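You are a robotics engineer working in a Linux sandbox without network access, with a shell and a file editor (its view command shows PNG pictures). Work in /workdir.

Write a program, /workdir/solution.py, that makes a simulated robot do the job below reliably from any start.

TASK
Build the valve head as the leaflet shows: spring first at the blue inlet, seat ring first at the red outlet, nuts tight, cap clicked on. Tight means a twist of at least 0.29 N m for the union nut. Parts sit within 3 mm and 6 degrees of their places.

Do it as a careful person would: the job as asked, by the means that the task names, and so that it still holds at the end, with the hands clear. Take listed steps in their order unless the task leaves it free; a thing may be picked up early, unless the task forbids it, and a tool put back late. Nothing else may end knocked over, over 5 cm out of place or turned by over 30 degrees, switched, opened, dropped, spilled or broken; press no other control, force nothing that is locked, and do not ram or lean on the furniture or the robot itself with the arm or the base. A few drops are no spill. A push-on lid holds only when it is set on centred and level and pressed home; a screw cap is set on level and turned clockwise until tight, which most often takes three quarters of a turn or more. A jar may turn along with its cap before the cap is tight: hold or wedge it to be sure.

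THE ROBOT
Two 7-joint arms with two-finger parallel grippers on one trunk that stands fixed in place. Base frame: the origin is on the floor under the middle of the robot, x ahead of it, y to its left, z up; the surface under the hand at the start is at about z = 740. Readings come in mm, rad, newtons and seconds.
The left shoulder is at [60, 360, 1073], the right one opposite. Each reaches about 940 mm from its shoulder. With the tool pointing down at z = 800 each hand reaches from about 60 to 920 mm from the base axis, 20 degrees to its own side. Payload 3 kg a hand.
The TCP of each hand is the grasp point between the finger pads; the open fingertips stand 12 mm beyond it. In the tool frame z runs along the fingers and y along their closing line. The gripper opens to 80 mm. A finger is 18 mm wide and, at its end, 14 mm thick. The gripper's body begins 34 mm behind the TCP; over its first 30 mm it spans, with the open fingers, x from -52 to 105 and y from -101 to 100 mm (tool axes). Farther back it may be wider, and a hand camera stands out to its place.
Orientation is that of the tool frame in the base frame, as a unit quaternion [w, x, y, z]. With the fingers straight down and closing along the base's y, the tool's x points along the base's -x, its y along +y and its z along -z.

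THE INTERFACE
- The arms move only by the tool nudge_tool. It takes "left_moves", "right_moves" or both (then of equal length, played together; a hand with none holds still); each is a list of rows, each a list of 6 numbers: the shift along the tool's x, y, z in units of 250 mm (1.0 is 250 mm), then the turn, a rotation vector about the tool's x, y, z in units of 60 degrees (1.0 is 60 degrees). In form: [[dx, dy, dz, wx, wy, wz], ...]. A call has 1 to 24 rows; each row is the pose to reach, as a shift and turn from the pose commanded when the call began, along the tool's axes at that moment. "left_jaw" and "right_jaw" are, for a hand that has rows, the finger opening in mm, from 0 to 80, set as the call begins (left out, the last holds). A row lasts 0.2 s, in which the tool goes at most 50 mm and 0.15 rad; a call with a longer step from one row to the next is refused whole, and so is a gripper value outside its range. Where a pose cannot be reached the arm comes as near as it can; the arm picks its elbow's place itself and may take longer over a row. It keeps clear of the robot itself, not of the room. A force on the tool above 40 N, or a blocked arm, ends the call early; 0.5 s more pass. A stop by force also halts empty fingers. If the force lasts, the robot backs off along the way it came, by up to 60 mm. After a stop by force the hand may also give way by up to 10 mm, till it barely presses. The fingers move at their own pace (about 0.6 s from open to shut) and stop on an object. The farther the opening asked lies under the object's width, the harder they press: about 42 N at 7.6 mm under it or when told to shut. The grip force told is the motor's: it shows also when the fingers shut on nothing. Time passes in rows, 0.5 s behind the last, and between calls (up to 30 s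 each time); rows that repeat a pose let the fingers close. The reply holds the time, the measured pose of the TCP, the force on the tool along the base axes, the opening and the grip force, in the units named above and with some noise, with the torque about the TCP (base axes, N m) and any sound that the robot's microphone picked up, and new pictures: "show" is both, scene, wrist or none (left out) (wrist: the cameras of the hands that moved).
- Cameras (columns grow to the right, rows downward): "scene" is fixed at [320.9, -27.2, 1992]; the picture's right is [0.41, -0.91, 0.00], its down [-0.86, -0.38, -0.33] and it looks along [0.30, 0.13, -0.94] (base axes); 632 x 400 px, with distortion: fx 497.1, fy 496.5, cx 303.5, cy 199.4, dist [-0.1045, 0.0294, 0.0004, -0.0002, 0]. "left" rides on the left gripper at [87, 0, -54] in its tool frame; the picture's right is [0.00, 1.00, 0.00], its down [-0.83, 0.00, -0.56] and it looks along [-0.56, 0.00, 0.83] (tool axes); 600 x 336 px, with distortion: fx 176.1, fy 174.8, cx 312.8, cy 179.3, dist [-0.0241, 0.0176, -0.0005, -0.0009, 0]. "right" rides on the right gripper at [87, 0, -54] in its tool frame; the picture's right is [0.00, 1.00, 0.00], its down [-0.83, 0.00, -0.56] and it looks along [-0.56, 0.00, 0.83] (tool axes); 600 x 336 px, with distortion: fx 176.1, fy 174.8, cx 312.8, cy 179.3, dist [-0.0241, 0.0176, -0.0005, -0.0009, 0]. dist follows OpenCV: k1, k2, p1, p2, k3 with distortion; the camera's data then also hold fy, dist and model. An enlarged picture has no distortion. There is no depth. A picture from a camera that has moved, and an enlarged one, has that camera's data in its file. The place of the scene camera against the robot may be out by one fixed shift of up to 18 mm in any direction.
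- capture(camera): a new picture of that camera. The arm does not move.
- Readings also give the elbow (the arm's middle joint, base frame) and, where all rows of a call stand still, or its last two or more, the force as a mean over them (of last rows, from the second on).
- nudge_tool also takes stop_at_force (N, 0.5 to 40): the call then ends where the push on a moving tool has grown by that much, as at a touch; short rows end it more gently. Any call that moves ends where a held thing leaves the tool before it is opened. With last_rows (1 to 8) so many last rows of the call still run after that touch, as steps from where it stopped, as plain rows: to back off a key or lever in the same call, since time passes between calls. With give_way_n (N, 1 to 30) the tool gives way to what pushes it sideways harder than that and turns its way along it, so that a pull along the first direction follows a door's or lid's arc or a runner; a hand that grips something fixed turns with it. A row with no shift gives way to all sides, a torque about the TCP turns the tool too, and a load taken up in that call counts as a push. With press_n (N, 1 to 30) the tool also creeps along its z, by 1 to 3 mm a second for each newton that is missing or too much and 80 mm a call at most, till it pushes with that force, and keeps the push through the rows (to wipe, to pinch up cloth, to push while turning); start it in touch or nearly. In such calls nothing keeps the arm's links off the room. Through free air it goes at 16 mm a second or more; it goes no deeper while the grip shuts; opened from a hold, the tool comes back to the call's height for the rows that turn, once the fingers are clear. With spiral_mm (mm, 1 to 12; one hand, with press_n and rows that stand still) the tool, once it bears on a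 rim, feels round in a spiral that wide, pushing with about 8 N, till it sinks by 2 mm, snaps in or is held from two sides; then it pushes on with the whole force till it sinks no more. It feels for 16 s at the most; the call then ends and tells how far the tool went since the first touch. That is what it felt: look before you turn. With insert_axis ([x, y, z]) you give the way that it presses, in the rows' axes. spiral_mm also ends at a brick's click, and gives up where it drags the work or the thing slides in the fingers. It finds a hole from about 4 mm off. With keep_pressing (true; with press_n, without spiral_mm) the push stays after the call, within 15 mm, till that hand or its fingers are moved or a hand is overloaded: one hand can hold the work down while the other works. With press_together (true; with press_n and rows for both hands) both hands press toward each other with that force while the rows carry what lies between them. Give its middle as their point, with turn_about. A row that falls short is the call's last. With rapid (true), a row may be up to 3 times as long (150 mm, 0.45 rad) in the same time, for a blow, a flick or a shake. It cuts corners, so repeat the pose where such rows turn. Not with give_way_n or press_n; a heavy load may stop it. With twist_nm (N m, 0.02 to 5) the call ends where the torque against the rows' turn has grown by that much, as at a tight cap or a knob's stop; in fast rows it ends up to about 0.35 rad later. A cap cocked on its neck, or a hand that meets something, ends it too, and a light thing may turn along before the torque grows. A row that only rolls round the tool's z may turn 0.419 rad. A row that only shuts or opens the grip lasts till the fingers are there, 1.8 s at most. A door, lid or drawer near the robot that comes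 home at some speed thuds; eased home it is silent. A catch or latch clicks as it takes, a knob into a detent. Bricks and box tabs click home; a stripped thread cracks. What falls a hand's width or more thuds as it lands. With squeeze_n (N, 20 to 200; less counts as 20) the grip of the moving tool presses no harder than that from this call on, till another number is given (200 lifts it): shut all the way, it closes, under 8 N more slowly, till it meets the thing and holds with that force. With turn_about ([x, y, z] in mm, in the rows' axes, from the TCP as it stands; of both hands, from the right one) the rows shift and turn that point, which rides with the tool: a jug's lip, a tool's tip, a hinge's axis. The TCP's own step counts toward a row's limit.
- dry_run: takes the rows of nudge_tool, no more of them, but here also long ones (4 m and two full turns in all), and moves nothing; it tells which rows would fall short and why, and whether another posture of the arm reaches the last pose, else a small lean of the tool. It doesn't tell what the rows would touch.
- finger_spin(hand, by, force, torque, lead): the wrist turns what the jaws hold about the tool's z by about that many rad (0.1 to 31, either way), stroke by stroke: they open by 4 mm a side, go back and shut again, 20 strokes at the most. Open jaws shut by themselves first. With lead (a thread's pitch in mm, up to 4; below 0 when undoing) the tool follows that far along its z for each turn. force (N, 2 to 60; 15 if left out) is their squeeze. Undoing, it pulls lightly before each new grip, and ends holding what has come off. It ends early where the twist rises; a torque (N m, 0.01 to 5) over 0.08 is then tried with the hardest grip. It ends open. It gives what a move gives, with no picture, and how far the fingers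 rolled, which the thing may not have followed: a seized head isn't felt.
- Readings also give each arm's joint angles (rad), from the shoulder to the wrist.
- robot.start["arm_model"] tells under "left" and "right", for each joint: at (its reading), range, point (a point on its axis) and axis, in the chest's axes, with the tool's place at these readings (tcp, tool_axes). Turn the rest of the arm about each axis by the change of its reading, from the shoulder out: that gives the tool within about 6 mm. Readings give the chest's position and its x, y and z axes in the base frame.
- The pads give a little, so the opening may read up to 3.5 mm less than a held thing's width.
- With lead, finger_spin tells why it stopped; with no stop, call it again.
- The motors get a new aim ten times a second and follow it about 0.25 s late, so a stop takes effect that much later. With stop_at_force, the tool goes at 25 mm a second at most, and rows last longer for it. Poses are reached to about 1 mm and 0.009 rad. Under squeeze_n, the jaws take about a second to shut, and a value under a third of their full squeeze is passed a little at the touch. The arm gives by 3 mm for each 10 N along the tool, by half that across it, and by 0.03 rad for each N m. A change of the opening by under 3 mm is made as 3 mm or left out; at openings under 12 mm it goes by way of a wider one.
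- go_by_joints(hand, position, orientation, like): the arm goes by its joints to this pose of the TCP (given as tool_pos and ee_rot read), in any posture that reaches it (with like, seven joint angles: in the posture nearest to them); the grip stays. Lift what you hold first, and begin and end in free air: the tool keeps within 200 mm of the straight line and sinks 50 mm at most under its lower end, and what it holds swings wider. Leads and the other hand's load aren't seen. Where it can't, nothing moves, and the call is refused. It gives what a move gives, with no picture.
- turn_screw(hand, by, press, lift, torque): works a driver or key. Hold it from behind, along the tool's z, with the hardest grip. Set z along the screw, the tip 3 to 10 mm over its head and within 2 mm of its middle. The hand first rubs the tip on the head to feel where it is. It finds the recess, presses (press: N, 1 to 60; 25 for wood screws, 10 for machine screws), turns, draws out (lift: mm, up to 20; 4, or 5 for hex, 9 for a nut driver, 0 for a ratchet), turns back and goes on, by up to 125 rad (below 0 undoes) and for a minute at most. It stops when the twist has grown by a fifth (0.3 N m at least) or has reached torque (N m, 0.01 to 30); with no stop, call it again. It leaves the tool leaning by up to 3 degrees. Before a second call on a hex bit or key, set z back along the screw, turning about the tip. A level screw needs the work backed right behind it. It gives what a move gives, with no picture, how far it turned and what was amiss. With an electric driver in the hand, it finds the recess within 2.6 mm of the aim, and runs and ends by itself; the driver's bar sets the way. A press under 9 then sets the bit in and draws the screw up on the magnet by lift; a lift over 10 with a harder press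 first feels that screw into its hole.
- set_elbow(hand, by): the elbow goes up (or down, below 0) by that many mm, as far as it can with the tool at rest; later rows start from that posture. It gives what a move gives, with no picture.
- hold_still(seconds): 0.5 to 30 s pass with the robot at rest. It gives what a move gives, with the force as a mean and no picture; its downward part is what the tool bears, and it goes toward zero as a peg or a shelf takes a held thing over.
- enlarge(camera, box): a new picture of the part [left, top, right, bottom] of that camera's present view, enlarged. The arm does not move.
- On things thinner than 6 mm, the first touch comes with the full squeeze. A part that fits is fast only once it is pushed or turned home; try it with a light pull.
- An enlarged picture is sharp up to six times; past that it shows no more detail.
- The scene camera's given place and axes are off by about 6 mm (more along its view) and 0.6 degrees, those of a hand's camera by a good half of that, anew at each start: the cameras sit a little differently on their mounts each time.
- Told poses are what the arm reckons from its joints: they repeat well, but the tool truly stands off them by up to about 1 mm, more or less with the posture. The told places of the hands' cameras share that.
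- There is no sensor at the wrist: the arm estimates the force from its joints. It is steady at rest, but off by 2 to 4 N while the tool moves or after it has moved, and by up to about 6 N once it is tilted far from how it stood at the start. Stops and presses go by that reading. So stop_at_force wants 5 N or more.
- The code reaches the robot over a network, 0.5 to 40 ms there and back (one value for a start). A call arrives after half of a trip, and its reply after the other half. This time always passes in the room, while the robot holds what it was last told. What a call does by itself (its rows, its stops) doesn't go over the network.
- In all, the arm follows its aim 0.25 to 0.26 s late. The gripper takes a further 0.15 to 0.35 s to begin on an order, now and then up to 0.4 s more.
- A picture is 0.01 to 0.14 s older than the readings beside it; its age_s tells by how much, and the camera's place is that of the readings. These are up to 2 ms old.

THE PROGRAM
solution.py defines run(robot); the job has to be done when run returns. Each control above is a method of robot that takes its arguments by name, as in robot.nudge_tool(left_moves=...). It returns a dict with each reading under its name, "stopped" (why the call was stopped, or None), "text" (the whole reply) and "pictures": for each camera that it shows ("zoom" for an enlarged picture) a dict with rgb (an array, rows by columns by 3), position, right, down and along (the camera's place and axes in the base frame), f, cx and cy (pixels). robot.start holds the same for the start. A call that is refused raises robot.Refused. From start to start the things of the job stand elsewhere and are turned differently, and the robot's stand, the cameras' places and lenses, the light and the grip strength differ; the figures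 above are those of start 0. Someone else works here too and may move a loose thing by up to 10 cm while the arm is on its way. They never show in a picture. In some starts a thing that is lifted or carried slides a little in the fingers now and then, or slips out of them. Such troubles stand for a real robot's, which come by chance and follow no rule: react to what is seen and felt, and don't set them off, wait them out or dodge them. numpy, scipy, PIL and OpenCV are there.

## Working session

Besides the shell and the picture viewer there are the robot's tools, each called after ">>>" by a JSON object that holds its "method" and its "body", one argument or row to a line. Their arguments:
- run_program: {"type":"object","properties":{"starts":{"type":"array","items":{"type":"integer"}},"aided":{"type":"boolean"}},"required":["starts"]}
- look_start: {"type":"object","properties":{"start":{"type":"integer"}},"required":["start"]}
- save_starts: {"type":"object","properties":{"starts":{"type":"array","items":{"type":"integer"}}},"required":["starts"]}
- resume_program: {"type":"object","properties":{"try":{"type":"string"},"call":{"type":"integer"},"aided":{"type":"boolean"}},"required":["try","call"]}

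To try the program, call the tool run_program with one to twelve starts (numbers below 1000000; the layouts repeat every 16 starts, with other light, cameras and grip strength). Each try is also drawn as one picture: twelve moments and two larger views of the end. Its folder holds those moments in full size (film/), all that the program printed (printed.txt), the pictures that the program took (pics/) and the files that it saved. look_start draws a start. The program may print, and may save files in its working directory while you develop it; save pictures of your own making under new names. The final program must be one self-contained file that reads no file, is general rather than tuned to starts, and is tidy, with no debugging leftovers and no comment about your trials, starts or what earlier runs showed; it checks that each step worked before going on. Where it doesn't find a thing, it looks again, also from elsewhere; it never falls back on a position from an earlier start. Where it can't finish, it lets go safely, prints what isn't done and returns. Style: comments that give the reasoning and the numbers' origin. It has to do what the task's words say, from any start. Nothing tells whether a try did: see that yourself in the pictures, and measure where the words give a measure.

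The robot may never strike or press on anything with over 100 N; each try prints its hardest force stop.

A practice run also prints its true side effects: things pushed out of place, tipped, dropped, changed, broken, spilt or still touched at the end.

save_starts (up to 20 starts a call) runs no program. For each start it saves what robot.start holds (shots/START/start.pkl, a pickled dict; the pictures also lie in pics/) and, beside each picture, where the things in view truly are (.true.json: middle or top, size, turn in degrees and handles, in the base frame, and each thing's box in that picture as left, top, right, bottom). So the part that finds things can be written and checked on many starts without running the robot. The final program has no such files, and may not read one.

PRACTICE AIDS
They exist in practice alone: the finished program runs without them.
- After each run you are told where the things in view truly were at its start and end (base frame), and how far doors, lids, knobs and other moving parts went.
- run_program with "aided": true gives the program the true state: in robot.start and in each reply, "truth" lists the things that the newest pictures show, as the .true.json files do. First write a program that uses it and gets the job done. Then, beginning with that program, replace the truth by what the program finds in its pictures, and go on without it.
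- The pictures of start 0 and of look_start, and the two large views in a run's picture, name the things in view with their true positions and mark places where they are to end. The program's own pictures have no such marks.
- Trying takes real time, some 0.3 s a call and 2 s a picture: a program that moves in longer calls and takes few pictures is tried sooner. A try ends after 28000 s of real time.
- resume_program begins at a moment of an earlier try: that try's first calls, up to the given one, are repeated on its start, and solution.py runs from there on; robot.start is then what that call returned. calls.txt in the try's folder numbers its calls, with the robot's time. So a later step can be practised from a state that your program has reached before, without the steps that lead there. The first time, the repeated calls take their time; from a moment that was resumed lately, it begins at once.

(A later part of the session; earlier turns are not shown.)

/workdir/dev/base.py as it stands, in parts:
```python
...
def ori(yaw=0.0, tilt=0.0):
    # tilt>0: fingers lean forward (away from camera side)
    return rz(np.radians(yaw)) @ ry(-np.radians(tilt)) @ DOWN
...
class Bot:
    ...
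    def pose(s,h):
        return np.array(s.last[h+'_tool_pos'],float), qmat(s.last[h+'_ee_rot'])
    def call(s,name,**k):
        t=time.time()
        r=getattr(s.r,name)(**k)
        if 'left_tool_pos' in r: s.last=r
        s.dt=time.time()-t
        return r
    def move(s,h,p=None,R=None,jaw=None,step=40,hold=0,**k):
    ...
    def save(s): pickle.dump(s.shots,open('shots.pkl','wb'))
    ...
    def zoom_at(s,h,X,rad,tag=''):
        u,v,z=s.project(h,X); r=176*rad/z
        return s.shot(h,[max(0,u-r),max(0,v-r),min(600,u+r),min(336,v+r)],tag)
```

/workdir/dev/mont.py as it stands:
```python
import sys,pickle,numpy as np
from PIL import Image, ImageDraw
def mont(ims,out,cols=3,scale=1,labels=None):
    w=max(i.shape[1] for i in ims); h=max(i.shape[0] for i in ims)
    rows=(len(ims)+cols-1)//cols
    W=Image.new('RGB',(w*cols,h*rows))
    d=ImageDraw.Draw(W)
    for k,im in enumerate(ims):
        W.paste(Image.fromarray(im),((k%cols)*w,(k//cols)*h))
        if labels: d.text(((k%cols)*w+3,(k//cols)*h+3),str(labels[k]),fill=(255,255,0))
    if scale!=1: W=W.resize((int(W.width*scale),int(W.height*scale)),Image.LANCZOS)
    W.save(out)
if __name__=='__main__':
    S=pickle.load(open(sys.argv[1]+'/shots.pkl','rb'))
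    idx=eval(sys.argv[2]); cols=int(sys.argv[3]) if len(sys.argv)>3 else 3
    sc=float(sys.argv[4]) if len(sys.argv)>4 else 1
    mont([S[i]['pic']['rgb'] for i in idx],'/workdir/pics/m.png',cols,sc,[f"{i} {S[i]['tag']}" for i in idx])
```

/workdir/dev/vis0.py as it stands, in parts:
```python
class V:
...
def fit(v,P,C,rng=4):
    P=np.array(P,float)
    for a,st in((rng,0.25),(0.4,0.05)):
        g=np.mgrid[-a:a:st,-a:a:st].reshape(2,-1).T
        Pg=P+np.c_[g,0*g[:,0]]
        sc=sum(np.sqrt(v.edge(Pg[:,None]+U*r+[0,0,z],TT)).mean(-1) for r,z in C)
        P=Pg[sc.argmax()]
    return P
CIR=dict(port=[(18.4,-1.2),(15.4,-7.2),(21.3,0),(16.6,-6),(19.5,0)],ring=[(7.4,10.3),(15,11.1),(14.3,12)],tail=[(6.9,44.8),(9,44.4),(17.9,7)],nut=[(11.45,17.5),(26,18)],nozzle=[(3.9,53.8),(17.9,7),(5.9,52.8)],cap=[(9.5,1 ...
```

```bash
cd /workdir; grep -E "^##|^====|^port|stop [^N]|^clock" runs/007_start2/printed.txt | cut -c1-330 | sed "s/valve //g; s/('head body', //" | head -48; python3 dev/mont.py runs/007_start2 "[2,4,5,6,9,11,12,13,32,33,34,43,44,47,48,50,51,55]" 3 0.9
```

```text
==== spring [508.0, 204.0, 750.0] [508. 204. 740.]
port blue [588.   99.8 806. ]
clock: 22.6 []
## spring [[574.0, 56.0, 773.0], 0), ('spring', [587.0, 100.0, 764.0], 0)]
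==== seat ring [611.0, 210.0, 746.0] [611.75 209.2  740.  ]
move left t=31.9 real 0.3 err [ 2.65 -3.    4.9 ] ang [-3.32  0.23 -0.34] gap 53.8 gf 0.0 F [0.6, 1.0, -0.6] stop stopped in row 1 (left hand): the force on the tool passed its limit at 50 N (the readings are from after the stop); the commanded pose is now the measured one
port red [545.5  14.2 806. ]
clock: 48.4 []
## seat ring [[570.0, 50.0, 773.0], 0), ('seat ring', [544.0, 11.0, 800.0], 37), ('spring', [583.0, 95.0, 764.0], 0)]
==== ball [601.0, 333.0, 751.0] [601. 333. 740.]
port blue [585.6  97.4 806. ]
clock: 71.5 []
## ball [[570.0, 50.0, 773.0], 0), ('ball', [583.0, 94.0, 781.0], 83), ('seat ring', [544.0, 11.0, 800.0], 37), ('spring', [583.0, 94.0, 764.0], 0)]
==== ball [766.0, 287.0, 751.0] [766. 287. 740.]
port red [545.65  11.95 806.  ]
move left t=90.1 real 0.6 err [ 0.26 -1.12  8.2 ] ang [-0.04 -0.23 -0.17] gap 20.5 gf 17.5 F [-0.3, -0.1, -0.7] stop stopped in row 7 (left hand): the force on the tool changed by as much as was asked; the commanded pose now lies on the row's line, as far along as the tool got
clock: 91.8 []
## ball [[570.0, 50.0, 773.0], 0), ('ball', [583.0, 94.0, 781.0], 83), ('seat ring', [544.0, 11.0, 798.0], 32), ('ball', [543.0, 5.0, 809.0], 36), ('spring', [583.0, 94.0, 764.0], 0)]
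==== seat ring [670.0, 285.0, 746.0] [670.6 283.9 740. ]
port blue [583.85  95.65 806.  ]
clock: 115.0 []
## seat ring [[570.0, 50.0, 773.0], 0), ('ball', [583.0, 95.0, 781.0], 83), ('seat ring', [544.0, 11.0, 798.0], 32), ('seat ring', [583.0, 95.0, 793.0], 2), ('ball', [543.0, 5.0, 809.0], 36), ('spring', [583.0, 95.0, 764.0], 0)]
==== spring [434.0, 72.0, 750.0] [434.  72. 740.]
port red [544.15  10.6  806.  ]
move left t=138.2 real 0.7 err [-0.69  1.21 15.6 ] ang [ 0.21 -0.15 -0.04] gap 28.2 gf 17.7 F [0.7, -0.6, 0.8] stop stopped in row 3 (left hand): the force on the tool changed by as much as was asked; the commanded pose now lies on the row's line, as far along as the tool got
clock: 140.1 []
## spring [[570.0, 50.0, 773.0], 0), ('spring', [542.0, 12.0, 820.0], 24), ('ball', [583.0, 95.0, 781.0], 83), ('seat ring', [544.0, 11.0, 794.0], 33), ('seat ring', [583.0, 95.0, 793.0], 2), ('ball', [542.0, 5.0, 805.0], 28), ('spring', [583.0, 95.0, 764.0], 0)]
==== red gasket [735.0, 116.0, 756.0] [735.7 115.9 754. ]
port blue [582.95  93.7  806.  ]
clock: 161.4 []
## red gasket [[570.0, 50.0, 773.0], 0), ('spring', [542.0, 12.0, 820.0], 24), ('ball', [583.0, 95.0, 781.0], 83), ('seat ring', [544.0, 11.0, 794.0], 33), ('red gasket', [640.0, 77.0, 742.0], 0), ('seat ring', [583.0, 95.0, 793.0], 2), ('ball', [542.0, 5.0, 805.0], 28), ('spring', [58
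==== red gasket [736.0, 23.0, 756.0] [736.15  23.6  754.  ]
port red [543.95  10.6  806.  ]
clock: 188.6 []
## red gasket [[570.0, 50.0, 773.0], 0), ('spring', [542.0, 12.0, 820.0], 25), ('ball', [583.0, 95.0, 781.0], 83), ('seat ring', [544.0, 11.0, 794.0], 33), ('red gasket', [640.0, 77.0, 742.0], 0), ('seat ring', [583.0, 95.0, 793.0], 2), ('ball', [541.0, 5.0, 805.0], 29), ('spring', [58
==== barbed hose tail [707.0, 208.0, 762.0] [707.45 207.5  740.  ]
port blue [583.25  93.8  806.  ]
clock: 209.7 []
## barbed hose tail [[570.0, 50.0, 773.0], 0), ('spring', [542.0, 12.0, 820.0], 25), ('ball', [583.0, 95.0, 781.0], 83), ('seat ring', [544.0, 11.0, 794.0], 33), ('red gasket', [640.0, 77.0, 742.0], 0), ('seat ring', [583.0, 95.0, 793.0], 2), ('ball', [541.0, 5.0, 805.0], 29), ('spring
==== filling nozzle [803.0, 399.0, 767.0] [802.75 398.95 740.  ]
port red [544.25  10.75 806.  ]
move left t=228.6 real 1.0 err [ 6.2   0.67 11.8 ] ang [-0.17 -0.32 -0.04] gap 17.6 gf 18.8 F [0.3, -0.2, 1.6] stop stopped in row 1 (left hand): the force on the tool passed its limit at 44 N (the readings are from after the stop); the commanded pose is now the measured one
move left t=230.8 real 0.7 err [ 6.2  -1.43 10.5 ] ang [-0.18 -1.02 -0.04] gap 17.6 gf 17.6 F [1.7, -0.3, 3.4] stop stopped in row 1 (left hand): the force on the tool passed its limit at 49 N (the readings are from after the stop); the commanded pose is now the measured one
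move left t=233.1 real 0.9 err [ 4.7  -1.43 20.8 ] ang [-0.27 -0.88  0.08] gap 17.6 gf 17.9 F [2.3, -0.5, 4.2] stop stopped in row 2 (left hand): the force on the tool passed its limit at 42 N (the readings are from after the stop); the commanded pose is now the measured one
clock: 235.4 []
## filling nozzle [[569.0, 50.0, 773.0], 0), ('spring', [538.0, 16.0, 814.0], 33), ('ball', [582.0, 95.0, 781.0], 83), ('seat ring', [543.0, 12.0, 788.0], 25), ('red gasket', [640.0, 77.0, 742.0], 0), ('seat ring', [582.0, 95.0, 793.0], 2), ('ball', [540.0, 7.0, 800.0], 24), ('spring',
```

View /workdir/pics/m.png

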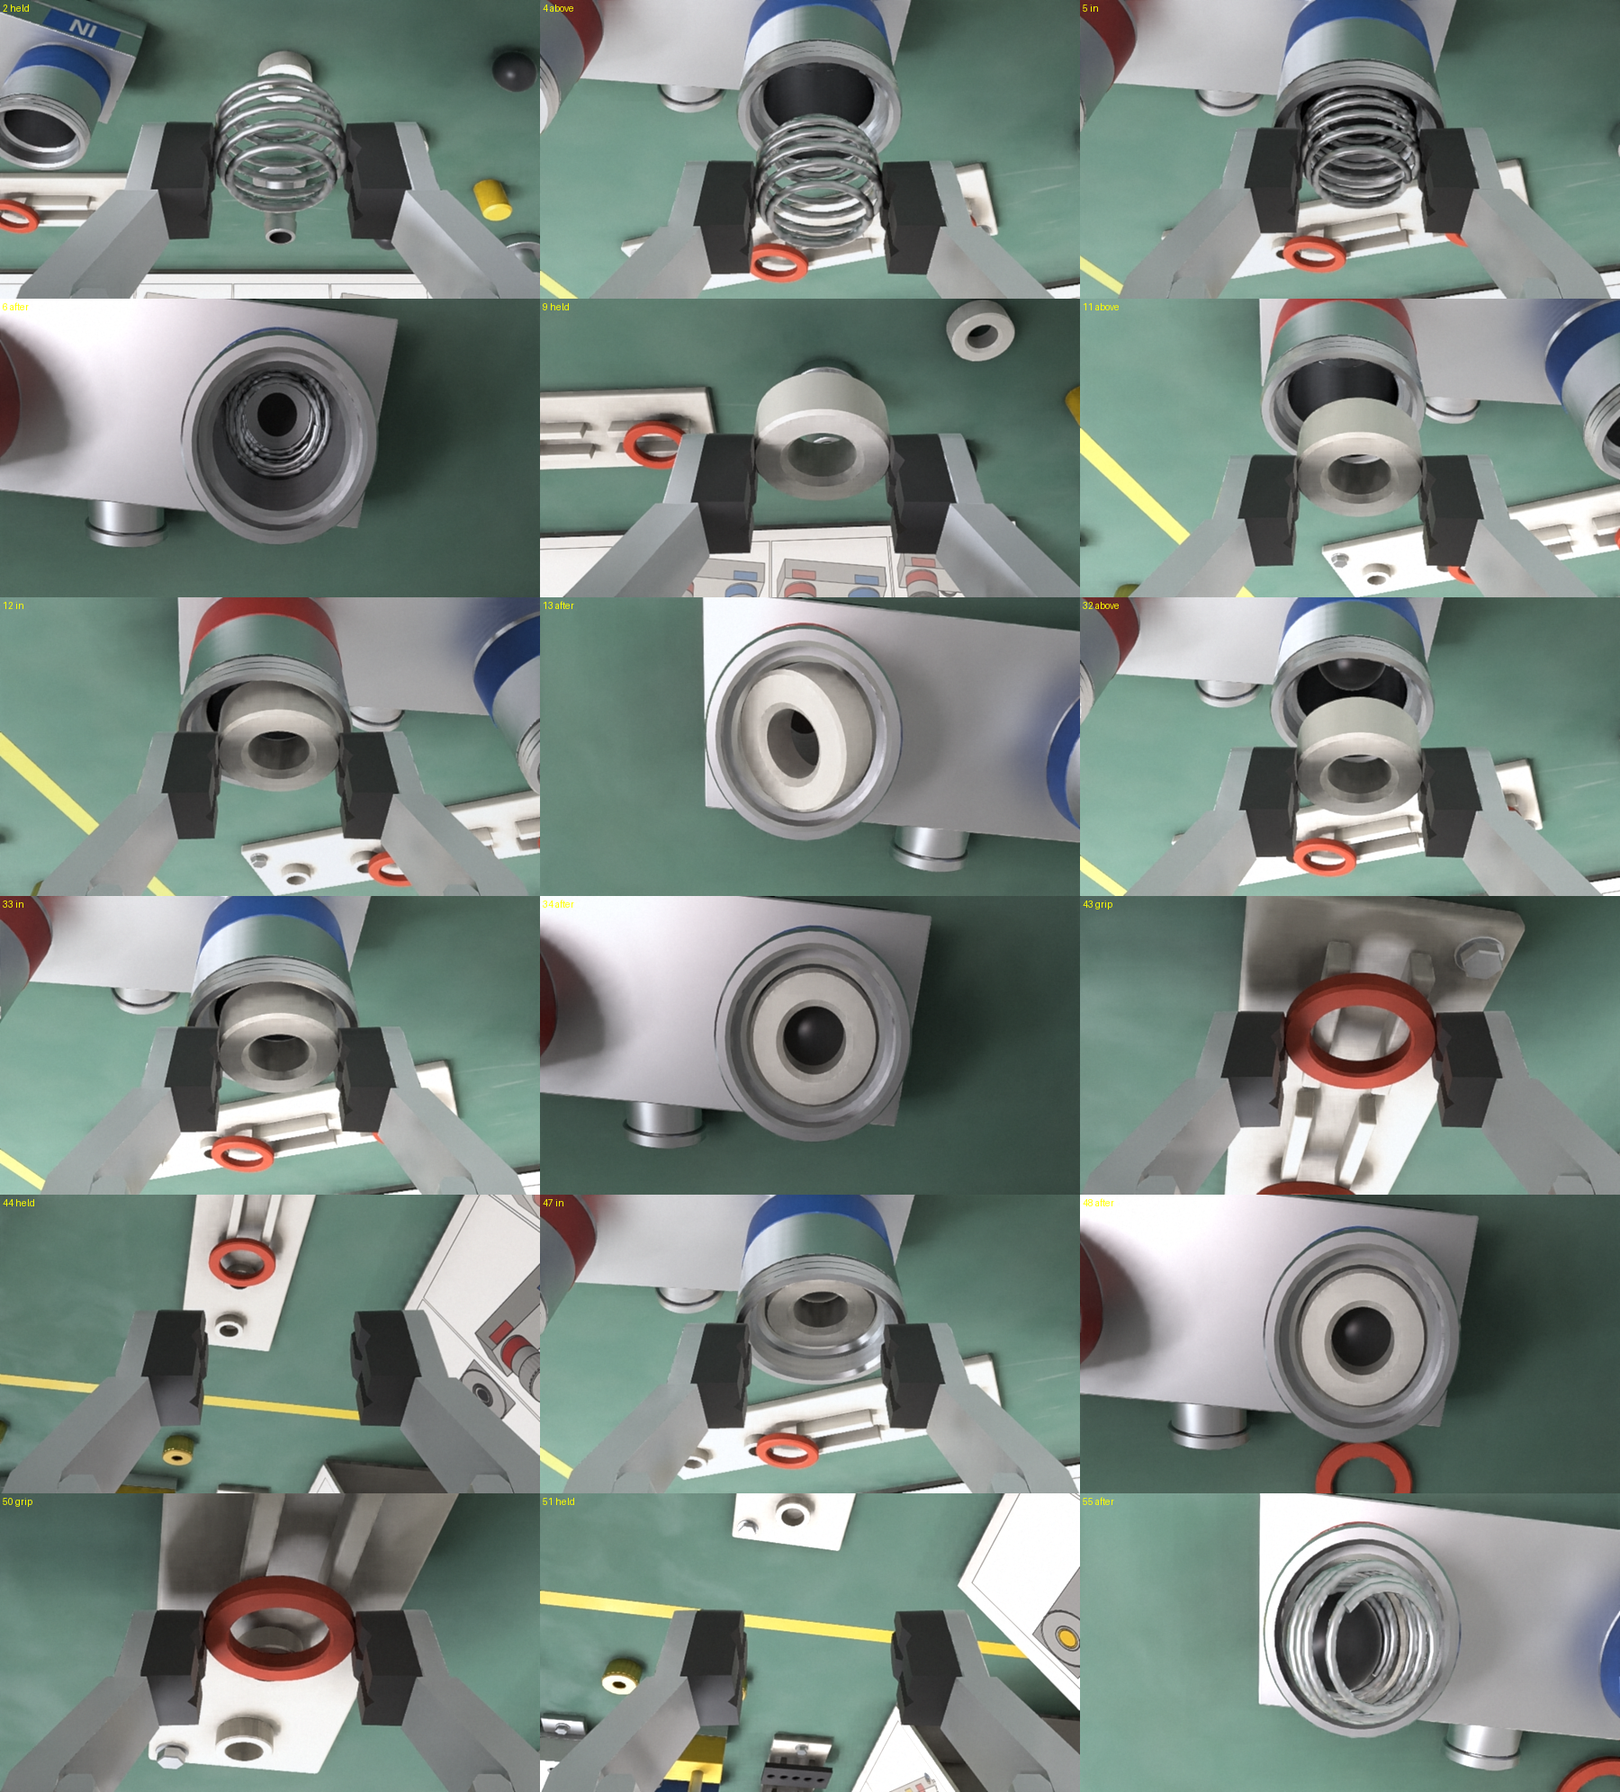

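```bash
cd /workdir; awk '/==== red gasket/{c=12} c-->0' runs/007_start2/printed.txt | cut -c1-150; echo; grep -B14 -m1 "^clock" runs/007_start2/printed.txt | cut -c1-150;  grep -E "gf 1[0-9]" runs/007_start2/printed.txt | awk '{for(i=1;i<=NF;i++) if($i=="gap") print $(i+1)}' | uniq | tr '\n' ' '; tail -3 runs/007_start2/calls.txt | cut -c1-300
```

```text
==== red gasket [735.0, 116.0, 756.0] [735.7 115.9 754. ]
move left t=148.7 real 0.2 err [-0.8  0.2 -0.4] ang [ 0.    0.   -0.18] gap 60.2 gf 0.1 F [0.6, 0.1, 0.2] stop None
move left t=149.4 real 0.2 err [0.2 0.  0.4] ang [ 0.    0.   -0.18] gap 60.2 gf 0.0 F [1.9, -1.0, 0.3] stop None
move left t=152.5 real 0.7 err [-0.1  0.1 -0.1] ang [0.   0.   0.57] gap 33.3 gf 0.9 F [1.7, -0.6, 0.2] stop None
shot 43 grip real 0.6 {'f': 518.5, 'cx': 300.1, 'cy': -21.0} (332, 600, 3)
move left t=153.8 real 0.4 err [0.6 0.4 0.3] ang [0. 0. 0.] gap 33.0 gf 0.0 F [-0.2, -0.7, -1.3] stop None
shot 44 held real 0.4 {'f': 518.5, 'cx': 299.6, 'cy': -21.0} (332, 600, 3)
move left t=155.9 real 0.4 err [-0.05  0.85 -0.4 ] ang [-0.09  0.13 -0.04] gap 33.0 gf 0.1 F [-0.4, 0.3, -0.6] stop None
move left t=156.6 real 0.2 err [-0.25 -0.45  0.8 ] ang [-0.07  0.25 -0.28] gap 33.0 gf 0.0 F [-1.3, -0.4, 0.1] stop None
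shot 45 port blue real 0.4 {'f': 658.1, 'cx': 298.2, 'cy': 201.5} (332, 600, 3)
port blue [582.95  93.7  806.  ]
move left t=157.6 real 0.2 err [ 0.63 -0.33 -0.6 ] ang [-0.15 -0.21  0.3 ] gap 33.0 gf 0.0 F [-0.6, 0.3, 0.4] stop None
==== red gasket [736.0, 23.0, 756.0] [736.15  23.6  754.  ]
move left t=170.8 real 0.2 err [-0.55 -0.8   1.9 ] ang [-0.15 -0.18 -0.18] gap 59.8 gf 0.1 F [1.6, 0.4, 0.6] stop None
move left t=171.5 real 0.2 err [ 0.85  1.1  -1.6 ] ang [-0.09  0.07  0.39] gap 59.8 gf 0.1 F [0.7, 0.4, 1.1] stop None
move left t=172.2 real 0.2 err [-0.85 -0.3   0.  ] ang [ 0.34 -0.13 -0.02] gap 59.8 gf 0.0 F [1.0, 0.3, -0.1] stop None
move left t=172.9 real 0.2 err [ 0.05 -0.3   0.1 ] ang [-0.09  0.07 -0.18] gap 59.8 gf 0.0 F [0.4, -0.1, -0.5] stop None
move left t=176.0 real 0.6 err [ 0.  -0.1  0.1] ang [0. 0. 0.] gap 33.6 gf 0.7 F [0.5, -0.2, 0.1] stop None
shot 50 grip real 0.4 {'f': 516.5, 'cx': 299.4, 'cy': -18.9} (332, 600, 3)
move left t=177.1 real 0.3 err [ 0.9  0.8 -1.4] ang [0. 0. 0.] gap 33.6 gf 0.1 F [-0.4, 1.6, -1.7] stop None
shot 51 held real 0.5 {'f': 516.5, 'cx': 299.4, 'cy': -18.9} (332, 600, 3)
move left t=179.4 real 0.4 err [-0.15 -0.3   1.9 ] ang [-0.23  0.04  0.3 ] gap 33.6 gf 0.1 F [-1.2, -0.2, 0.9] stop None
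move left t=180.1 real 0.4 err [-0.25 -1.    0.4 ] ang [ 0.32 -0.17 -0.39] gap 33.6 gf 0.1 F [-0.4, 0.1, -0.4] stop None
shot 52 port red real 0.4 {'f': 653.9, 'cx': 298.2, 'cy': 201.9} (332, 600, 3)

move left t=13.3 real 0.4 err [-0.4 -1.1 -0.6] ang [ 0.    0.   -0.11] gap 28.8 gf 18.5 F [0.6, 0.9, -1.7] stop None
shot 2 held real 0.3 {'f': 523.9, 'cx': 299.6, 'cy': -15.1} (332, 600, 3)
move left t=14.6 real 0.4 err [0.75 0.35 0.7 ] ang [ 0.21 -0.15  0.08] gap 28.8 gf 18.5 F [1.1, 0.5, -0.8] stop None
move left t=15.3 real 0.2 err [-0.15  0.25 -0.7 ] ang [-0.21  0.15  0.08] gap 28.8 gf 18.2 F [-0.1, 0.3, 0.3] stop None
shot 3 port blue real 0.3 {'f': 651.4, 'cx': 300.8, 'cy': 197.0} (332, 600, 3)
port blue [588.   99.8 806. ]
move left t=16.2 real 0.3 err [-0.78  0.6  -0.2 ] ang [0.25 0.07 0.19] gap 28.8 gf 18.4 F [-0.1, -0.3, 0.6] stop None
move left t=16.9 real 0.2 err [ 0.32 -0.8  -0.1 ] ang [-0.21  0.15 -0.28] gap 28.8 gf 17.9 F [0.3, 0.3, -0.1] stop None
move left t=17.6 real 0.2 err [0.82 0.3  0.  ] ang [ 0.23 -0.04  0.19] gap 28.8 gf 18.0 F [0.2, 0.0, 0.0] stop None
move left t=18.3 real 0.5 err [-0.08 -0.2   0.3 ] ang [-0.27 -0.19 -0.28] gap 28.8 gf 18.5 F [-0.4, 0.7, 0.5] stop None
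shot 4 above real 0.3 {'f': 507.3, 'cx': 298.2, 'cy': 32.9} (332, 600, 3)
move left t=20.6 real 0.7 err [-0.28  0.5  -0.3 ] ang [-0.15 -0.21  0.3 ] gap 28.8 gf 17.9 F [0.4, 0.1, 0.9] stop None
shot 5 in real 0.3 {'f': 471.7, 'cx': 301.1, 'cy': 6.4} (332, 600, 3)
move left t=22.6 real 0.4 err [0.1 0.  0. ] ang [ 0.21  0.55 -0.  ] gap 37.8 gf 0.0 F [0.6, 0.2, 1.2] stop None
clock: 22.6 []
28.8 28.5 20.5 28.5 28.2 19.8 18.2 17.6 17.3 17.6 17.3 17.6 290 237.3 s nudge_tool
291 237.3 s enlarge
292 237.4 s capture
```

```bash
cd /workdir/dev; cat > e5.py <<'EOF'
CAL=np.array([-2.6,0.51,-2.79,-0.08,0.24,-0.23])
def run(robot):
    b=Bot(robot); h='left'
    def truth(n):
        r=b.call('capture',camera='left'); return [t for t in r['truth'] if t['name']==n]
    def settle(p,R=None,tol=0.4):
        for i in range(6):
            e=np.array(p)-b.pose(h)[0]
            if np.linalg.norm(e[:2])<tol and abs(e[2])<0.6: break
            b.move(h,p,R)
    def travel(p,R,z=870,jaw=None):
        p0,_=b.pose(h)
        if p0[2]<z-2: b.move(h,[p0[0],p0[1],z])
        b.move(h,[p[0],p[1],z],R,jaw=jaw)
        b.move(h,p,R)
    b.move('right',[450,-400,1050])
    P=np.array([735.7,115.9,754]); Rg=ori(-90)
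    G=P+[0,0,10]
    travel(G+[0,0,10],Rg,jaw=50); b.move(h,G,Rg); settle(G,Rg)
    b.zoom_at(h,P+[0,0,2],28,'open')
    for j in (35,32,29,26,22):
        b.move(h,jaw=j,hold=6,squeeze_n=20)
        b.zoom_at(h,P+[0,0,2],28,f"grip {j} {b.last['left_finger_gap']} {b.last['left_grip_force']}")
        b.move(h,G+[0,0,6],Rg,step=2)
        b.zoom_at(h,P+[0,0,8],28,f"up {j} {b.last['left_finger_gap']} {b.last['left_grip_force']}")
        print('##',[(t['centre'],t['tilt'],t['size']) for t in truth('red gasket')])
        b.move(h,G,Rg,step=2)
    b.move(h,jaw=50,hold=6)
    b.zoom_at(h,P+[0,0,2],28,'open')
    print('##',[(t['centre'],t['tilt'],t['size']) for t in truth('red gasket')])
    b.save()
EOF
cat base.py vis0.py e5.py > ../solution.py
```

```text
(no output)
```

>>> {"method": "run_program", "body": {
  "starts": [2],
  "aided": true
}}

```text
start 2: the program ran to its end; ended at 35 s after 38 calls; force stops 0; side effects: none; picture: runs/008_start2/film.png
truly, at the start (base frame, mm): valve head body middle [574.0, 56.0, 773.0], turned -116.0 degrees; valve spring middle [434.0, 72.0, 750.0], turned 17.0 degrees; valve ball middle [601.0, 333.0, 751.0], turned 6.0 degrees; seat ring middle [611.0, 210.0, 746.0], turned -80.0 degrees; red gasket middle [735.0, 116.0, 756.0], turned -76.0 degrees; seat ring middle [670.0, 285.0, 746.0], turned -76.0 degrees; valve ball middle [766.0, 287.0, 751.0], turned -7.0 degrees; valve spring middle [508.0, 204.0, 750.0], turned -90.0 degrees; red gasket middle [736.0, 23.0, 756.0], turned -98.0 degrees; barbed hose tail middle [707.0, 208.0, 762.0], turned -104.0 degrees; filling nozzle middle [803.0, 399.0, 767.0], turned -13.0 degrees; union nut middle [450.0, 289.0, 749.0], turned 91.0 degrees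; union nut middle [548.0, 428.0, 749.0], turned -156.0 degrees; nozzle cap middle [725.0, 355.0, 750.0], turned -86.0 degrees; coil nut middle [567.0, -207.0, 746.0], turned -90.0 degrees; coil nut middle [642.0, -207.0, 746.0], turned -90.0 degrees
truly, at the end (base frame, mm): valve head body middle [574.0, 56.0, 773.0], turned -116.0 degrees; valve spring middle [434.0, 72.0, 750.0], turned 17.0 degrees; valve ball middle [601.0, 333.0, 751.0], turned 6.0 degrees; seat ring middle [611.0, 210.0, 746.0], turned -80.0 degrees; red gasket middle [735.0, 116.0, 756.0], turned -79.0 degrees; seat ring middle [670.0, 285.0, 746.0], turned -76.0 degrees; valve spring middle [508.0, 204.0, 750.0], turned -90.0 degrees; red gasket middle [736.0, 23.0, 756.0], turned -98.0 degrees; barbed hose tail middle [707.0, 208.0, 762.0], turned -104.0 degrees; union nut middle [450.0, 289.0, 749.0], turned 91.0 degrees; union nut middle [548.0, 428.0, 749.0], turned -156.0 degrees; nozzle cap middle [725.0, 355.0, 750.0], turned -86.0 degrees; valve head leaflet middle [938.0, 130.0, 873.0], turned -90.0 degrees; coil nut middle [717.0, -207.0, 746.0], turned -90.0 degrees; coil nut middle [642.0, -207.0, 746.0], turned -90.0 degrees; coil nut middle [567.0, -207.0, 746.0], turned -90.0 degrees
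0.7 -0.4  0. ] ang [ 0.32 -0.16  0.16] gap 30.4 gf 1.3 F [0.6, -0.3, -0.6] stop None
shot 4 up 32 30.4 1.3 real 0.6 {'f': 582.4, 'cx': 303.9, 'cy': -51.2} (332, 600, 3)
## [([736.0, 116.0, 760.0], 1, [36.0, 36.0, 4.0]), ([736.0, 23.0, 756.0], 5, [36.0, 36.0, 4.0])]
move left t=19.3 real 0.5 err [-0.2  0.3  0.1] ang [-0.24 -0.08 -0.4 ] gap 30.4 gf 0.7 F [1.6, 0.0, 1.1] stop None
move left t=21.4 real 0.8 err [0. 0. 0.] ang [0. 0. 0.] gap 28.2 gf 0.0 F [0.8, 0.1, -0.2] stop None
shot 5 grip 29 28.2 0.0 real 0.5 {'f': 585.0, 'cx': 298.4, 'cy': -54.0} (332, 600, 3)
move left t=22.6 real 0.4 err [ 0.1 -0.9 -0.2] ang [-0.    0.32  0.08] gap 28.2 gf 0.7 F [0.8, 0.5, -0.9] stop None
shot 6 up 29 28.2 0.7 real 0.4 {'f': 579.1, 'cx': 299.7, 'cy': -48.9} (332, 600, 3)
## [([736.0, 115.0, 758.0], 1, [36.0, 36.0, 4.0]), ([736.0, 23.0, 756.0], 5, [36.0, 36.0, 4.0])]
move left t=23.7 real 0.4 err [ 0.3 -0.8  6.1] ang [ 0.08 -0.4   0.08] gap 27.8 gf 0.3 F [-2.0, 0.6, 9.4] stop None
move left t=25.6 real 1.0 err [-0.3  0.   0. ] ang [-0.08  0.08 -0.  ] gap 25.6 gf 2.6 F [-2.7, 0.4, 10.5] stop None
shot 7 grip 26 25.6 2.6 real 0.5 {'f': 610.9, 'cx': 300.1, 'cy': -29.1} (332, 600, 3)
move left t=26.3 real 0.4 err [ 0.4 -0.8  0. ] ang [-0.16 -0.   -0.  ] gap 25.0 gf 0.2 F [-2.6, -1.4, 9.7] stop None
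shot 8 up 26 25.0 0.2 real 0.5 {'f': 581.0, 'cx': 302.0, 'cy': -49.2} (332, 600, 3)
## [([735.0, 115.0, 756.0], 0, [36.0, 36.0, 4.0]), ([736.0, 23.0, 756.0], 5, [36.0, 36.0, 4.0])]
move left t=27.7 real 0.6 err [ 0.4 -0.7  6. ] ang [-0.08 -0.08 -0.  ] gap 25.0 gf 0.8 F [-6.0, -0.2, 19.6] stop None
move left t=29.6 real 0.9 err [ 0.  -0.1  0. ] ang [0.24 0.08 0.  ] gap 24.0 gf 8.3 F [-6.1, 0.5, 20.0] stop None
shot 9 grip 22 24.0 8.3 real 0.8 {'f': 610.9, 'cx': 301.9, 'cy': -29.9} (332, 600, 3)
move left t=30.3 real 0.4 err [-0.1 -0.8  0. ] ang [-0.08 -0.24 -0.08] gap 23.0 gf 4.8 F [-4.3, -1.9, 19.8] stop None
shot 10 up 22 23.0 4.8 real 0.4 {'f': 581.0, 'cx': 299.3, 'cy': -49.2} (332, 600, 3)
## [([736.0, 115.0, 756.0], 0, [36.0, 36.0, 4.0]), ([736.0, 23.0, 756.0], 5, [36.0, 36.0, 4.0])]
move left t=31.6 real 0.7 err [ 0.  -0.7  6. ] ang [-0.24 -0.08 -0.16] gap 23.0 gf 4.5 F [-9.6, -1.5, 30.0] stop None
move left t=34.9 real 0.8 err [1.  0.1 0.2] ang [0.08 0.08 0.16] gap 49.9 gf 0.1 F [0.4, 0.9, -0.7] stop None
shot 11 open real 0.6 {'f': 611.6, 'cx': 305.2, 'cy': -29.5} (332, 600, 3)
## [([735.0, 116.0, 756.0], 0, [36.0, 36.0, 4.0]), ([736.0, 23.0, 756.0], 5, [36.0, 36.0, 4.0])]
```

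```bash
cd /workdir; d=$(ls -d runs/*/ | tail -1); grep -E "^##|stop [^N]" $d/printed.txt | cut -c1-200; python3 dev/mont.py $d "range(12)" 3 0.8
```

```text
## [([736.0, 117.0, 762.0], 1, [36.0, 36.0, 4.0]), ([736.0, 23.0, 756.0], 5, [36.0, 36.0, 4.0])]
## [([736.0, 116.0, 760.0], 1, [36.0, 36.0, 4.0]), ([736.0, 23.0, 756.0], 5, [36.0, 36.0, 4.0])]
## [([736.0, 115.0, 758.0], 1, [36.0, 36.0, 4.0]), ([736.0, 23.0, 756.0], 5, [36.0, 36.0, 4.0])]
## [([735.0, 115.0, 756.0], 0, [36.0, 36.0, 4.0]), ([736.0, 23.0, 756.0], 5, [36.0, 36.0, 4.0])]
## [([736.0, 115.0, 756.0], 0, [36.0, 36.0, 4.0]), ([736.0, 23.0, 756.0], 5, [36.0, 36.0, 4.0])]
## [([735.0, 116.0, 756.0], 0, [36.0, 36.0, 4.0]), ([736.0, 23.0, 756.0], 5, [36.0, 36.0, 4.0])]
```

View /workdir/pics/m.png

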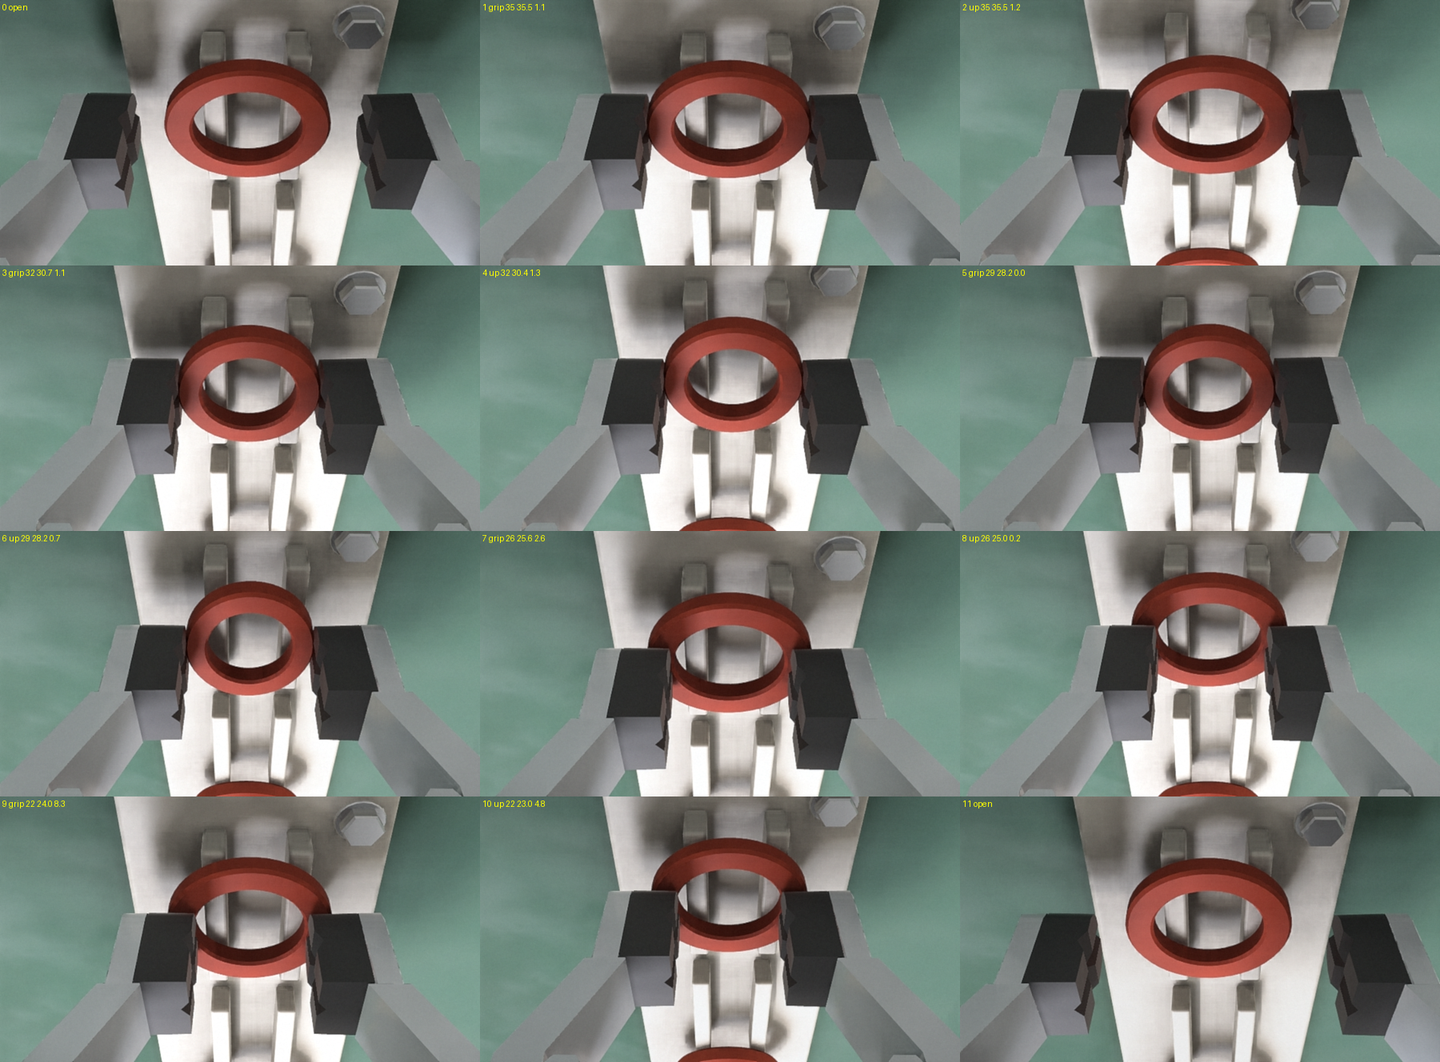

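```bash
cd /workdir/dev; cat > e6.py <<'EOF'
CAL=np.array([-2.6,0.51,-2.79,-0.08,0.24,-0.23])
def run(robot):
    b=Bot(robot); h='left'
    import builtins,io,contextlib
    def truth(n):
        r=b.call('capture',camera='left'); return [t for t in r['truth'] if t['name']==n]
    def settle(p,R=None,tol=0.5):
        for i in range(4):
            e=np.array(p)-b.pose(h)[0]
            if np.linalg.norm(e[:2])<tol and abs(e[2])<0.35: break
            b.move(h,p,R)
    def travel(p,R,z=870,jaw=None):
        p0,_=b.pose(h)
        if p0[2]<z-2: b.move(h,[p0[0],p0[1],z])
        b.move(h,[p[0],p[1],z],R,jaw=jaw)
        b.move(h,p,R)
    b.move('right',[450,-400,1050])
    P=np.array([735.7,115.9,754]); Rg=ori(-90)
    travel(P+[0,0,40],Rg,jaw=50)
    def g(): return min(truth('red gasket'),key=lambda t:abs(t['centre'][1]-116))
    for tip in (-6,-3,0.3):
      for j in (35,33.5,31,27):
        b.move(h,P+[0,0,40],Rg,jaw=46,hold=3)
        P=fit(V(b.zoom_at(h,P+[0,0,2],28,'look'),CAL),P,CIR['gasket'],6)
        G=P+[0,0,12+tip]
        b.move(h,G+[0,0,2],Rg); settle(G,Rg)
        b.move(h,jaw=j,hold=6,squeeze_n=20); z0=b.pose(h)[0][2]
        out=[]
        b.move(h,G+[0,0,5],Rg,step=2)
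        for k in range(3):
            t=g(); out.append((round(t['centre'][2]-(b.pose(h)[0][2]-12),1),t['tilt'],b.last['left_finger_gap'],b.last['left_grip_force']))
            b.call('hold_still',seconds=6)
        print('## tip',tip,round(z0-12-754,1),'jaw',j,P.round(1),[tuple(map(float,o)) for o in out])
        b.zoom_at(h,P+[0,0,7],28,f'{tip} {j}')
        b.move(h,jaw=46,hold=4)
    b.save()
EOF
cat base.py vis0.py e6.py > ../solution.py
```

```text
(no output)
```

>>> {"method": "run_program", "body": {
  "starts": [2],
  "aided": true
}}

```text
start 2: the program ran to its end; ended at 363 s after 195 calls; force stops 0; side effects: none; picture: runs/009_start2/film.png
truly, at the start (base frame, mm): valve head body middle [574.0, 56.0, 773.0], turned -116.0 degrees; valve spring middle [434.0, 72.0, 750.0], turned 17.0 degrees; valve ball middle [601.0, 333.0, 751.0], turned 6.0 degrees; seat ring middle [611.0, 210.0, 746.0], turned -80.0 degrees; red gasket middle [735.0, 116.0, 756.0], turned -76.0 degrees; seat ring middle [670.0, 285.0, 746.0], turned -76.0 degrees; valve ball middle [766.0, 287.0, 751.0], turned -7.0 degrees; valve spring middle [508.0, 204.0, 750.0], turned -90.0 degrees; red gasket middle [736.0, 23.0, 756.0], turned -98.0 degrees; barbed hose tail middle [707.0, 208.0, 762.0], turned -104.0 degrees; filling nozzle middle [803.0, 399.0, 767.0], turned -13.0 degrees; union nut middle [450.0, 289.0, 749.0], turned 91.0 degrees; union nut middle [548.0, 428.0, 749.0], turned -156.0 degrees; nozzle cap middle [725.0, 355.0, 750.0], turned -86.0 degrees; coil nut middle [567.0, -207.0, 746.0], turned -90.0 degrees; coil nut middle [642.0, -207.0, 746.0], turned -90.0 degrees
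truly, at the end (base frame, mm): valve head body middle [574.0, 56.0, 773.0], turned -116.0 degrees; valve spring middle [434.0, 72.0, 750.0], turned 17.0 degrees; valve ball middle [601.0, 333.0, 751.0], turned 6.0 degrees; seat ring middle [611.0, 210.0, 746.0], turned -80.0 degrees; red gasket middle [740.0, 114.0, 756.0], turned -79.0 degrees; seat ring middle [670.0, 285.0, 746.0], turned -76.0 degrees; valve spring middle [508.0, 204.0, 750.0], turned -90.0 degrees; red gasket middle [736.0, 23.0, 756.0], turned -98.0 degrees; barbed hose tail middle [707.0, 208.0, 762.0], turned -104.0 degrees; filling nozzle middle [803.0, 399.0, 767.0], turned -13.0 degrees; union nut middle [450.0, 289.0, 749.0], turned 91.0 degrees; union nut middle [548.0, 428.0, 749.0], turned -156.0 degrees; nozzle cap middle [725.0, 355.0, 750.0], turned -86.0 degrees; valve head leaflet middle [938.0, 130.0, 873.0], turned -90.0 degrees; coil nut middle [717.0, -207.0, 746.0], turned -90.0 degrees; coil nut middle [642.0, -207.0, 746.0], turned -90.0 degrees
33.6 gf 2.4 F [-0.1, 0.8, 0.4] stop None
move left t=283.9 real 0.4 err [-0.05  0.1   0.1 ] ang [-0.08 -0.08 -0.16] gap 33.0 gf 0.1 F [-0.3, 0.4, -0.8] stop None
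## tip 0.3 0.4 jaw 33.5 [739.  113.5 754. ] [(-3.4, 0.0, 33.0, 0.1), (-3.1, 0.0, 33.0, 0.1), (-3.1, 0.0, 33.0, 0.1)]
shot 19 0.3 33.5 real 0.4 {'f': 594.6, 'cx': 299.3, 'cy': -47.2} (332, 600, 3)
move left t=305.4 real 0.3 err [0. 0. 0.] ang [0. 0. 0.] gap 46.1 gf 0.0 F [-0.3, 0.4, -0.7] stop None
move left t=306.7 real 0.3 err [ 0.45 -0.2  -0.1 ] ang [-0.08 -0.08 -0.16] gap 46.1 gf 0.0 F [-1.2, 0.0, -0.2] stop None
shot 20 look real 0.3 {'f': 731.5, 'cx': 302.8, 'cy': 46.4} (332, 600, 3)
move left t=307.4 real 0.2 err [ 0.7  -0.05  0.3 ] ang [0.08 0.24 0.32] gap 46.1 gf 0.0 F [-1.3, -0.2, -0.8] stop None
move left t=308.1 real 0.1 err [-1.    0.05 -0.2 ] ang [-0.08 -0.24 -0.16] gap 46.1 gf 0.0 F [-1.4, -0.2, -1.2] stop None
move left t=308.9 real 0.2 err [-0.2   0.05 -0.3 ] ang [ 0.08  0.24 -0.16] gap 46.1 gf 0.0 F [-2.0, 0.1, -1.3] stop None
move left t=312.3 real 0.9 err [-0.2 -0.1  0.4] ang [0.   0.16 0.  ] gap 31.4 gf 1.0 F [-2.0, 0.3, -1.2] stop None
move left t=313.4 real 0.4 err [ 0.5  -0.35 -0.5 ] ang [-0.08 -0.08  0.32] gap 31.0 gf 0.1 F [-2.3, 0.0, -1.3] stop None
## tip 0.3 0.4 jaw 31 [739.  113.6 754. ] [(-2.8, 0.0, 31.0, 0.1), (-2.7, 0.0, 31.0, 0.0), (-2.7, 0.0, 31.0, 0.0)]
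shot 21 0.3 31 real 0.5 {'f': 591.1, 'cx': 302.8, 'cy': -46.1} (332, 600, 3)
move left t=334.9 real 0.3 err [0. 0. 0.] ang [0. 0. 0.] gap 46.1 gf 0.0 F [-2.2, 0.0, -1.5] stop None
move left t=336.2 real 0.2 err [0.   0.45 0.5 ] ang [-0.08 -0.08 -0.16] gap 46.1 gf 0.1 F [-0.6, -0.6, -1.5] stop None
shot 22 look real 0.3 {'f': 736.8, 'cx': 299.9, 'cy': 44.8} (332, 600, 3)
move left t=337.1 real 0.2 err [-0.1 -0.3 -0.7] ang [-0.08 -0.08 -0.16] gap 46.1 gf 0.1 F [0.1, 0.0, -1.1] stop None
move left t=337.9 real 0.2 err [-0.1  0.1  0.2] ang [-0.08 -0.08  0.32] gap 46.1 gf 0.0 F [0.1, 0.4, -0.5] stop None
move left t=340.9 real 0.8 err [0. 0. 0.] ang [0. 0. 0.] gap 26.6 gf 2.2 F [0.3, 0.0, -0.6] stop None
move left t=342.0 real 0.5 err [-0.5 -0.   0.3] ang [-0.08 -0.08 -0.16] gap 26.6 gf 2.0 F [0.5, -0.1, -1.0] stop None
## tip 0.3 0.5 jaw 27 [739.7 113.3 754. ] [(2.4, 1.0, 26.6, 2.0), (2.5, 1.0, 26.6, 1.5), (2.5, 1.0, 26.6, 1.2)]
shot 23 0.3 27 real 0.4 {'f': 595.9, 'cx': 296.6, 'cy': -44.6} (332, 600, 3)
move left t=363.4 real 0.5 err [0.9 0.  0.4] ang [ 0.16  0.49 -0.  ] gap 45.8 gf 0.1 F [0.6, -0.2, -1.2] stop None
```

```bash
cd /workdir; d=$(ls -d runs/*/ | tail -1); grep -E "^##|stop [^N]" $d/printed.txt | cut -c1-200
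```

```text
## tip -6 -6.1 jaw 35 [735.4 115.8 754. ] [(2.5, 0.0, 36.8, 0.1), (2.7, 0.0, 36.8, 0.0), (2.7, 0.0, 36.8, 0.0)]
## tip -6 -4.5 jaw 33.5 [736.4 115.6 754. ] [(6.0, 1.0, 33.3, 2.4), (3.7, 0.0, 32.6, 0.8), (3.7, 0.0, 33.0, 1.3)]
move left t=73.7 real 0.8 err [ 0.2  -0.05 -0.1 ] ang [-0.08  0.08  0.16] gap 31.0 gf 1.8 F [0.8, 0.5, -1.3] stop stopped in row 3 (left hand): the held thing left the tool; the commanded pose is now 
## tip -6 -5.5 jaw 31 [736.6 115.  754. ] [(4.1, 0.0, 31.0, 1.8), (3.1, 0.0, 31.0, 0.8), (3.1, 0.0, 31.0, 0.8)]
## tip -6 -6.5 jaw 27 [736.9 115.7 754. ] [(5.6, 1.0, 27.2, 3.0), (2.7, 1.0, 26.9, 1.6), (2.7, 1.0, 26.9, 1.4)]
## tip -3 -3.1 jaw 35 [737.6 116.6 754. ] [(6.2, 4.0, 35.2, 0.9), (6.4, 4.0, 35.2, 1.2), (6.4, 4.0, 35.2, 1.7)]
move left t=165.1 real 0.6 err [-0.45 -0.45 -0.5 ] ang [ 0.    0.   -0.16] gap 33.6 gf 2.0 F [0.7, -0.2, -1.2] stop stopped in row 3 (left hand): the held thing left the tool; the commanded pose is no
## tip -3 -3.2 jaw 33.5 [737.8 116.  754. ] [(3.5, 0.0, 33.6, 2.0), (0.5, 0.0, 33.3, 0.7), (1.5, 1.0, 33.3, 1.0)]
## tip -3 -2.6 jaw 31 [737.5 115.2 754. ] [(1.7, 0.0, 30.7, 1.8), (0.8, 0.0, 30.7, 0.2), (0.8, 0.0, 30.7, 1.3)]
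## tip -3 -2.0 jaw 27 [737.8 114.5 754. ] [(2.8, 0.0, 26.6, 1.6), (2.0, 0.0, 26.6, 1.7), (2.0, 0.0, 26.6, 0.8)]
## tip 0.3 0.1 jaw 35 [738.2 113.7 754. ] [(2.7, 3.0, 34.9, 1.3), (2.7, 3.0, 34.9, 1.4), (2.7, 3.0, 34.9, 0.7)]
## tip 0.3 0.4 jaw 33.5 [739.  113.5 754. ] [(-3.4, 0.0, 33.0, 0.1), (-3.1, 0.0, 33.0, 0.1), (-3.1, 0.0, 33.0, 0.1)]
## tip 0.3 0.4 jaw 31 [739.  113.6 754. ] [(-2.8, 0.0, 31.0, 0.1), (-2.7, 0.0, 31.0, 0.0), (-2.7, 0.0, 31.0, 0.0)]
## tip 0.3 0.5 jaw 27 [739.7 113.3 754. ] [(2.4, 1.0, 26.6, 2.0), (2.5, 1.0, 26.6, 1.5), (2.5, 1.0, 26.6, 1.2)]
```

```bash
cd /workdir/dev; cat > e7.py <<'EOF'
CAL=np.array([-2.6,0.51,-2.79,-0.08,0.24,-0.23])
def run(robot):
    b=Bot(robot); h='left'
    def truth(n):
        r=b.call('capture',camera='left'); return [t for t in r['truth'] if t['name']==n]
    def settle(p,R=None,tol=0.5):
        for i in range(4):
            e=np.array(p)-b.pose(h)[0]
            if np.linalg.norm(e[:2])<tol and abs(e[2])<0.35: break
            b.move(h,p,R)
    def travel(p,R,z=870,jaw=None):
        p0,_=b.pose(h)
        if p0[2]<z-2: b.move(h,[p0[0],p0[1],z])
        b.move(h,[p[0],p[1],z],R,jaw=jaw)
        b.move(h,p,R)
    b.move('right',[450,-400,1050])
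    P=np.array([735.7,115.9,754]); Rg=ori(-90)
    travel(P+[0,0,40],Rg,jaw=50)
    def g(): return min(truth('red gasket'),key=lambda t:abs(t['centre'][1]-116))
    for mode,tip,j in [('wall',0.3,8),('wall',0.3,4),('wall',0.3,0),('out',0.3,35),('out',0.3,34.3),('out',0.3,27),('out',0.3,22),('out',-5,35),('out',-5,34),('out',-5,24)]:
        b.move(h,P+[0,0,40],Rg,jaw=15 if mode=='wall' else 44,hold=3)
        t=g(); P=np.r_[t['centre'][:2],t['centre'][2]-2]
        P=fit(V(b.zoom_at(h,P+[0,0,2],28,'look'),CAL),P,CIR['gasket'],3)
        G=P+[0,0,12+tip]
        if mode=='wall': G[0]+=14.5*(1 if P[0]<736 else -1)
        b.move(h,G+[0,0,5],Rg);b.move(h,G+[0,0,1],Rg,stop_at_force=5); settle(G,Rg)
        b.move(h,jaw=j,hold=6,squeeze_n=20); z0=b.pose(h)[0][2]
        out=[(b.last['left_finger_gap'],b.last['left_grip_force'])]
        b.move(h,G+[0,0,9],Rg,step=3)
        for k in range(4):
            t=g(); out.append((round(t['centre'][2]-(b.pose(h)[0][2]-12),1),t['tilt'],b.last['left_finger_gap'],b.last['left_grip_force']))
            if k==1: b.zoom_at(h,P+[0,0,10],30,f'{mode} {tip} {j}')
            b.call('hold_still',seconds=[0.5,3,10,0.5][k])
        print('##',mode,tip,round(z0-12-P[2],1),'jaw',j,P.round(1),[tuple(map(float,o)) for o in out])
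        b.move(h,G+[0,0,2],Rg,step=2,stop_at_force=5)
        b.move(h,jaw=15 if mode=='wall' else 44,hold=4)
    b.save()
EOF
cat base.py vis0.py e7.py > ../solution.py
```

```text
(no output)
```

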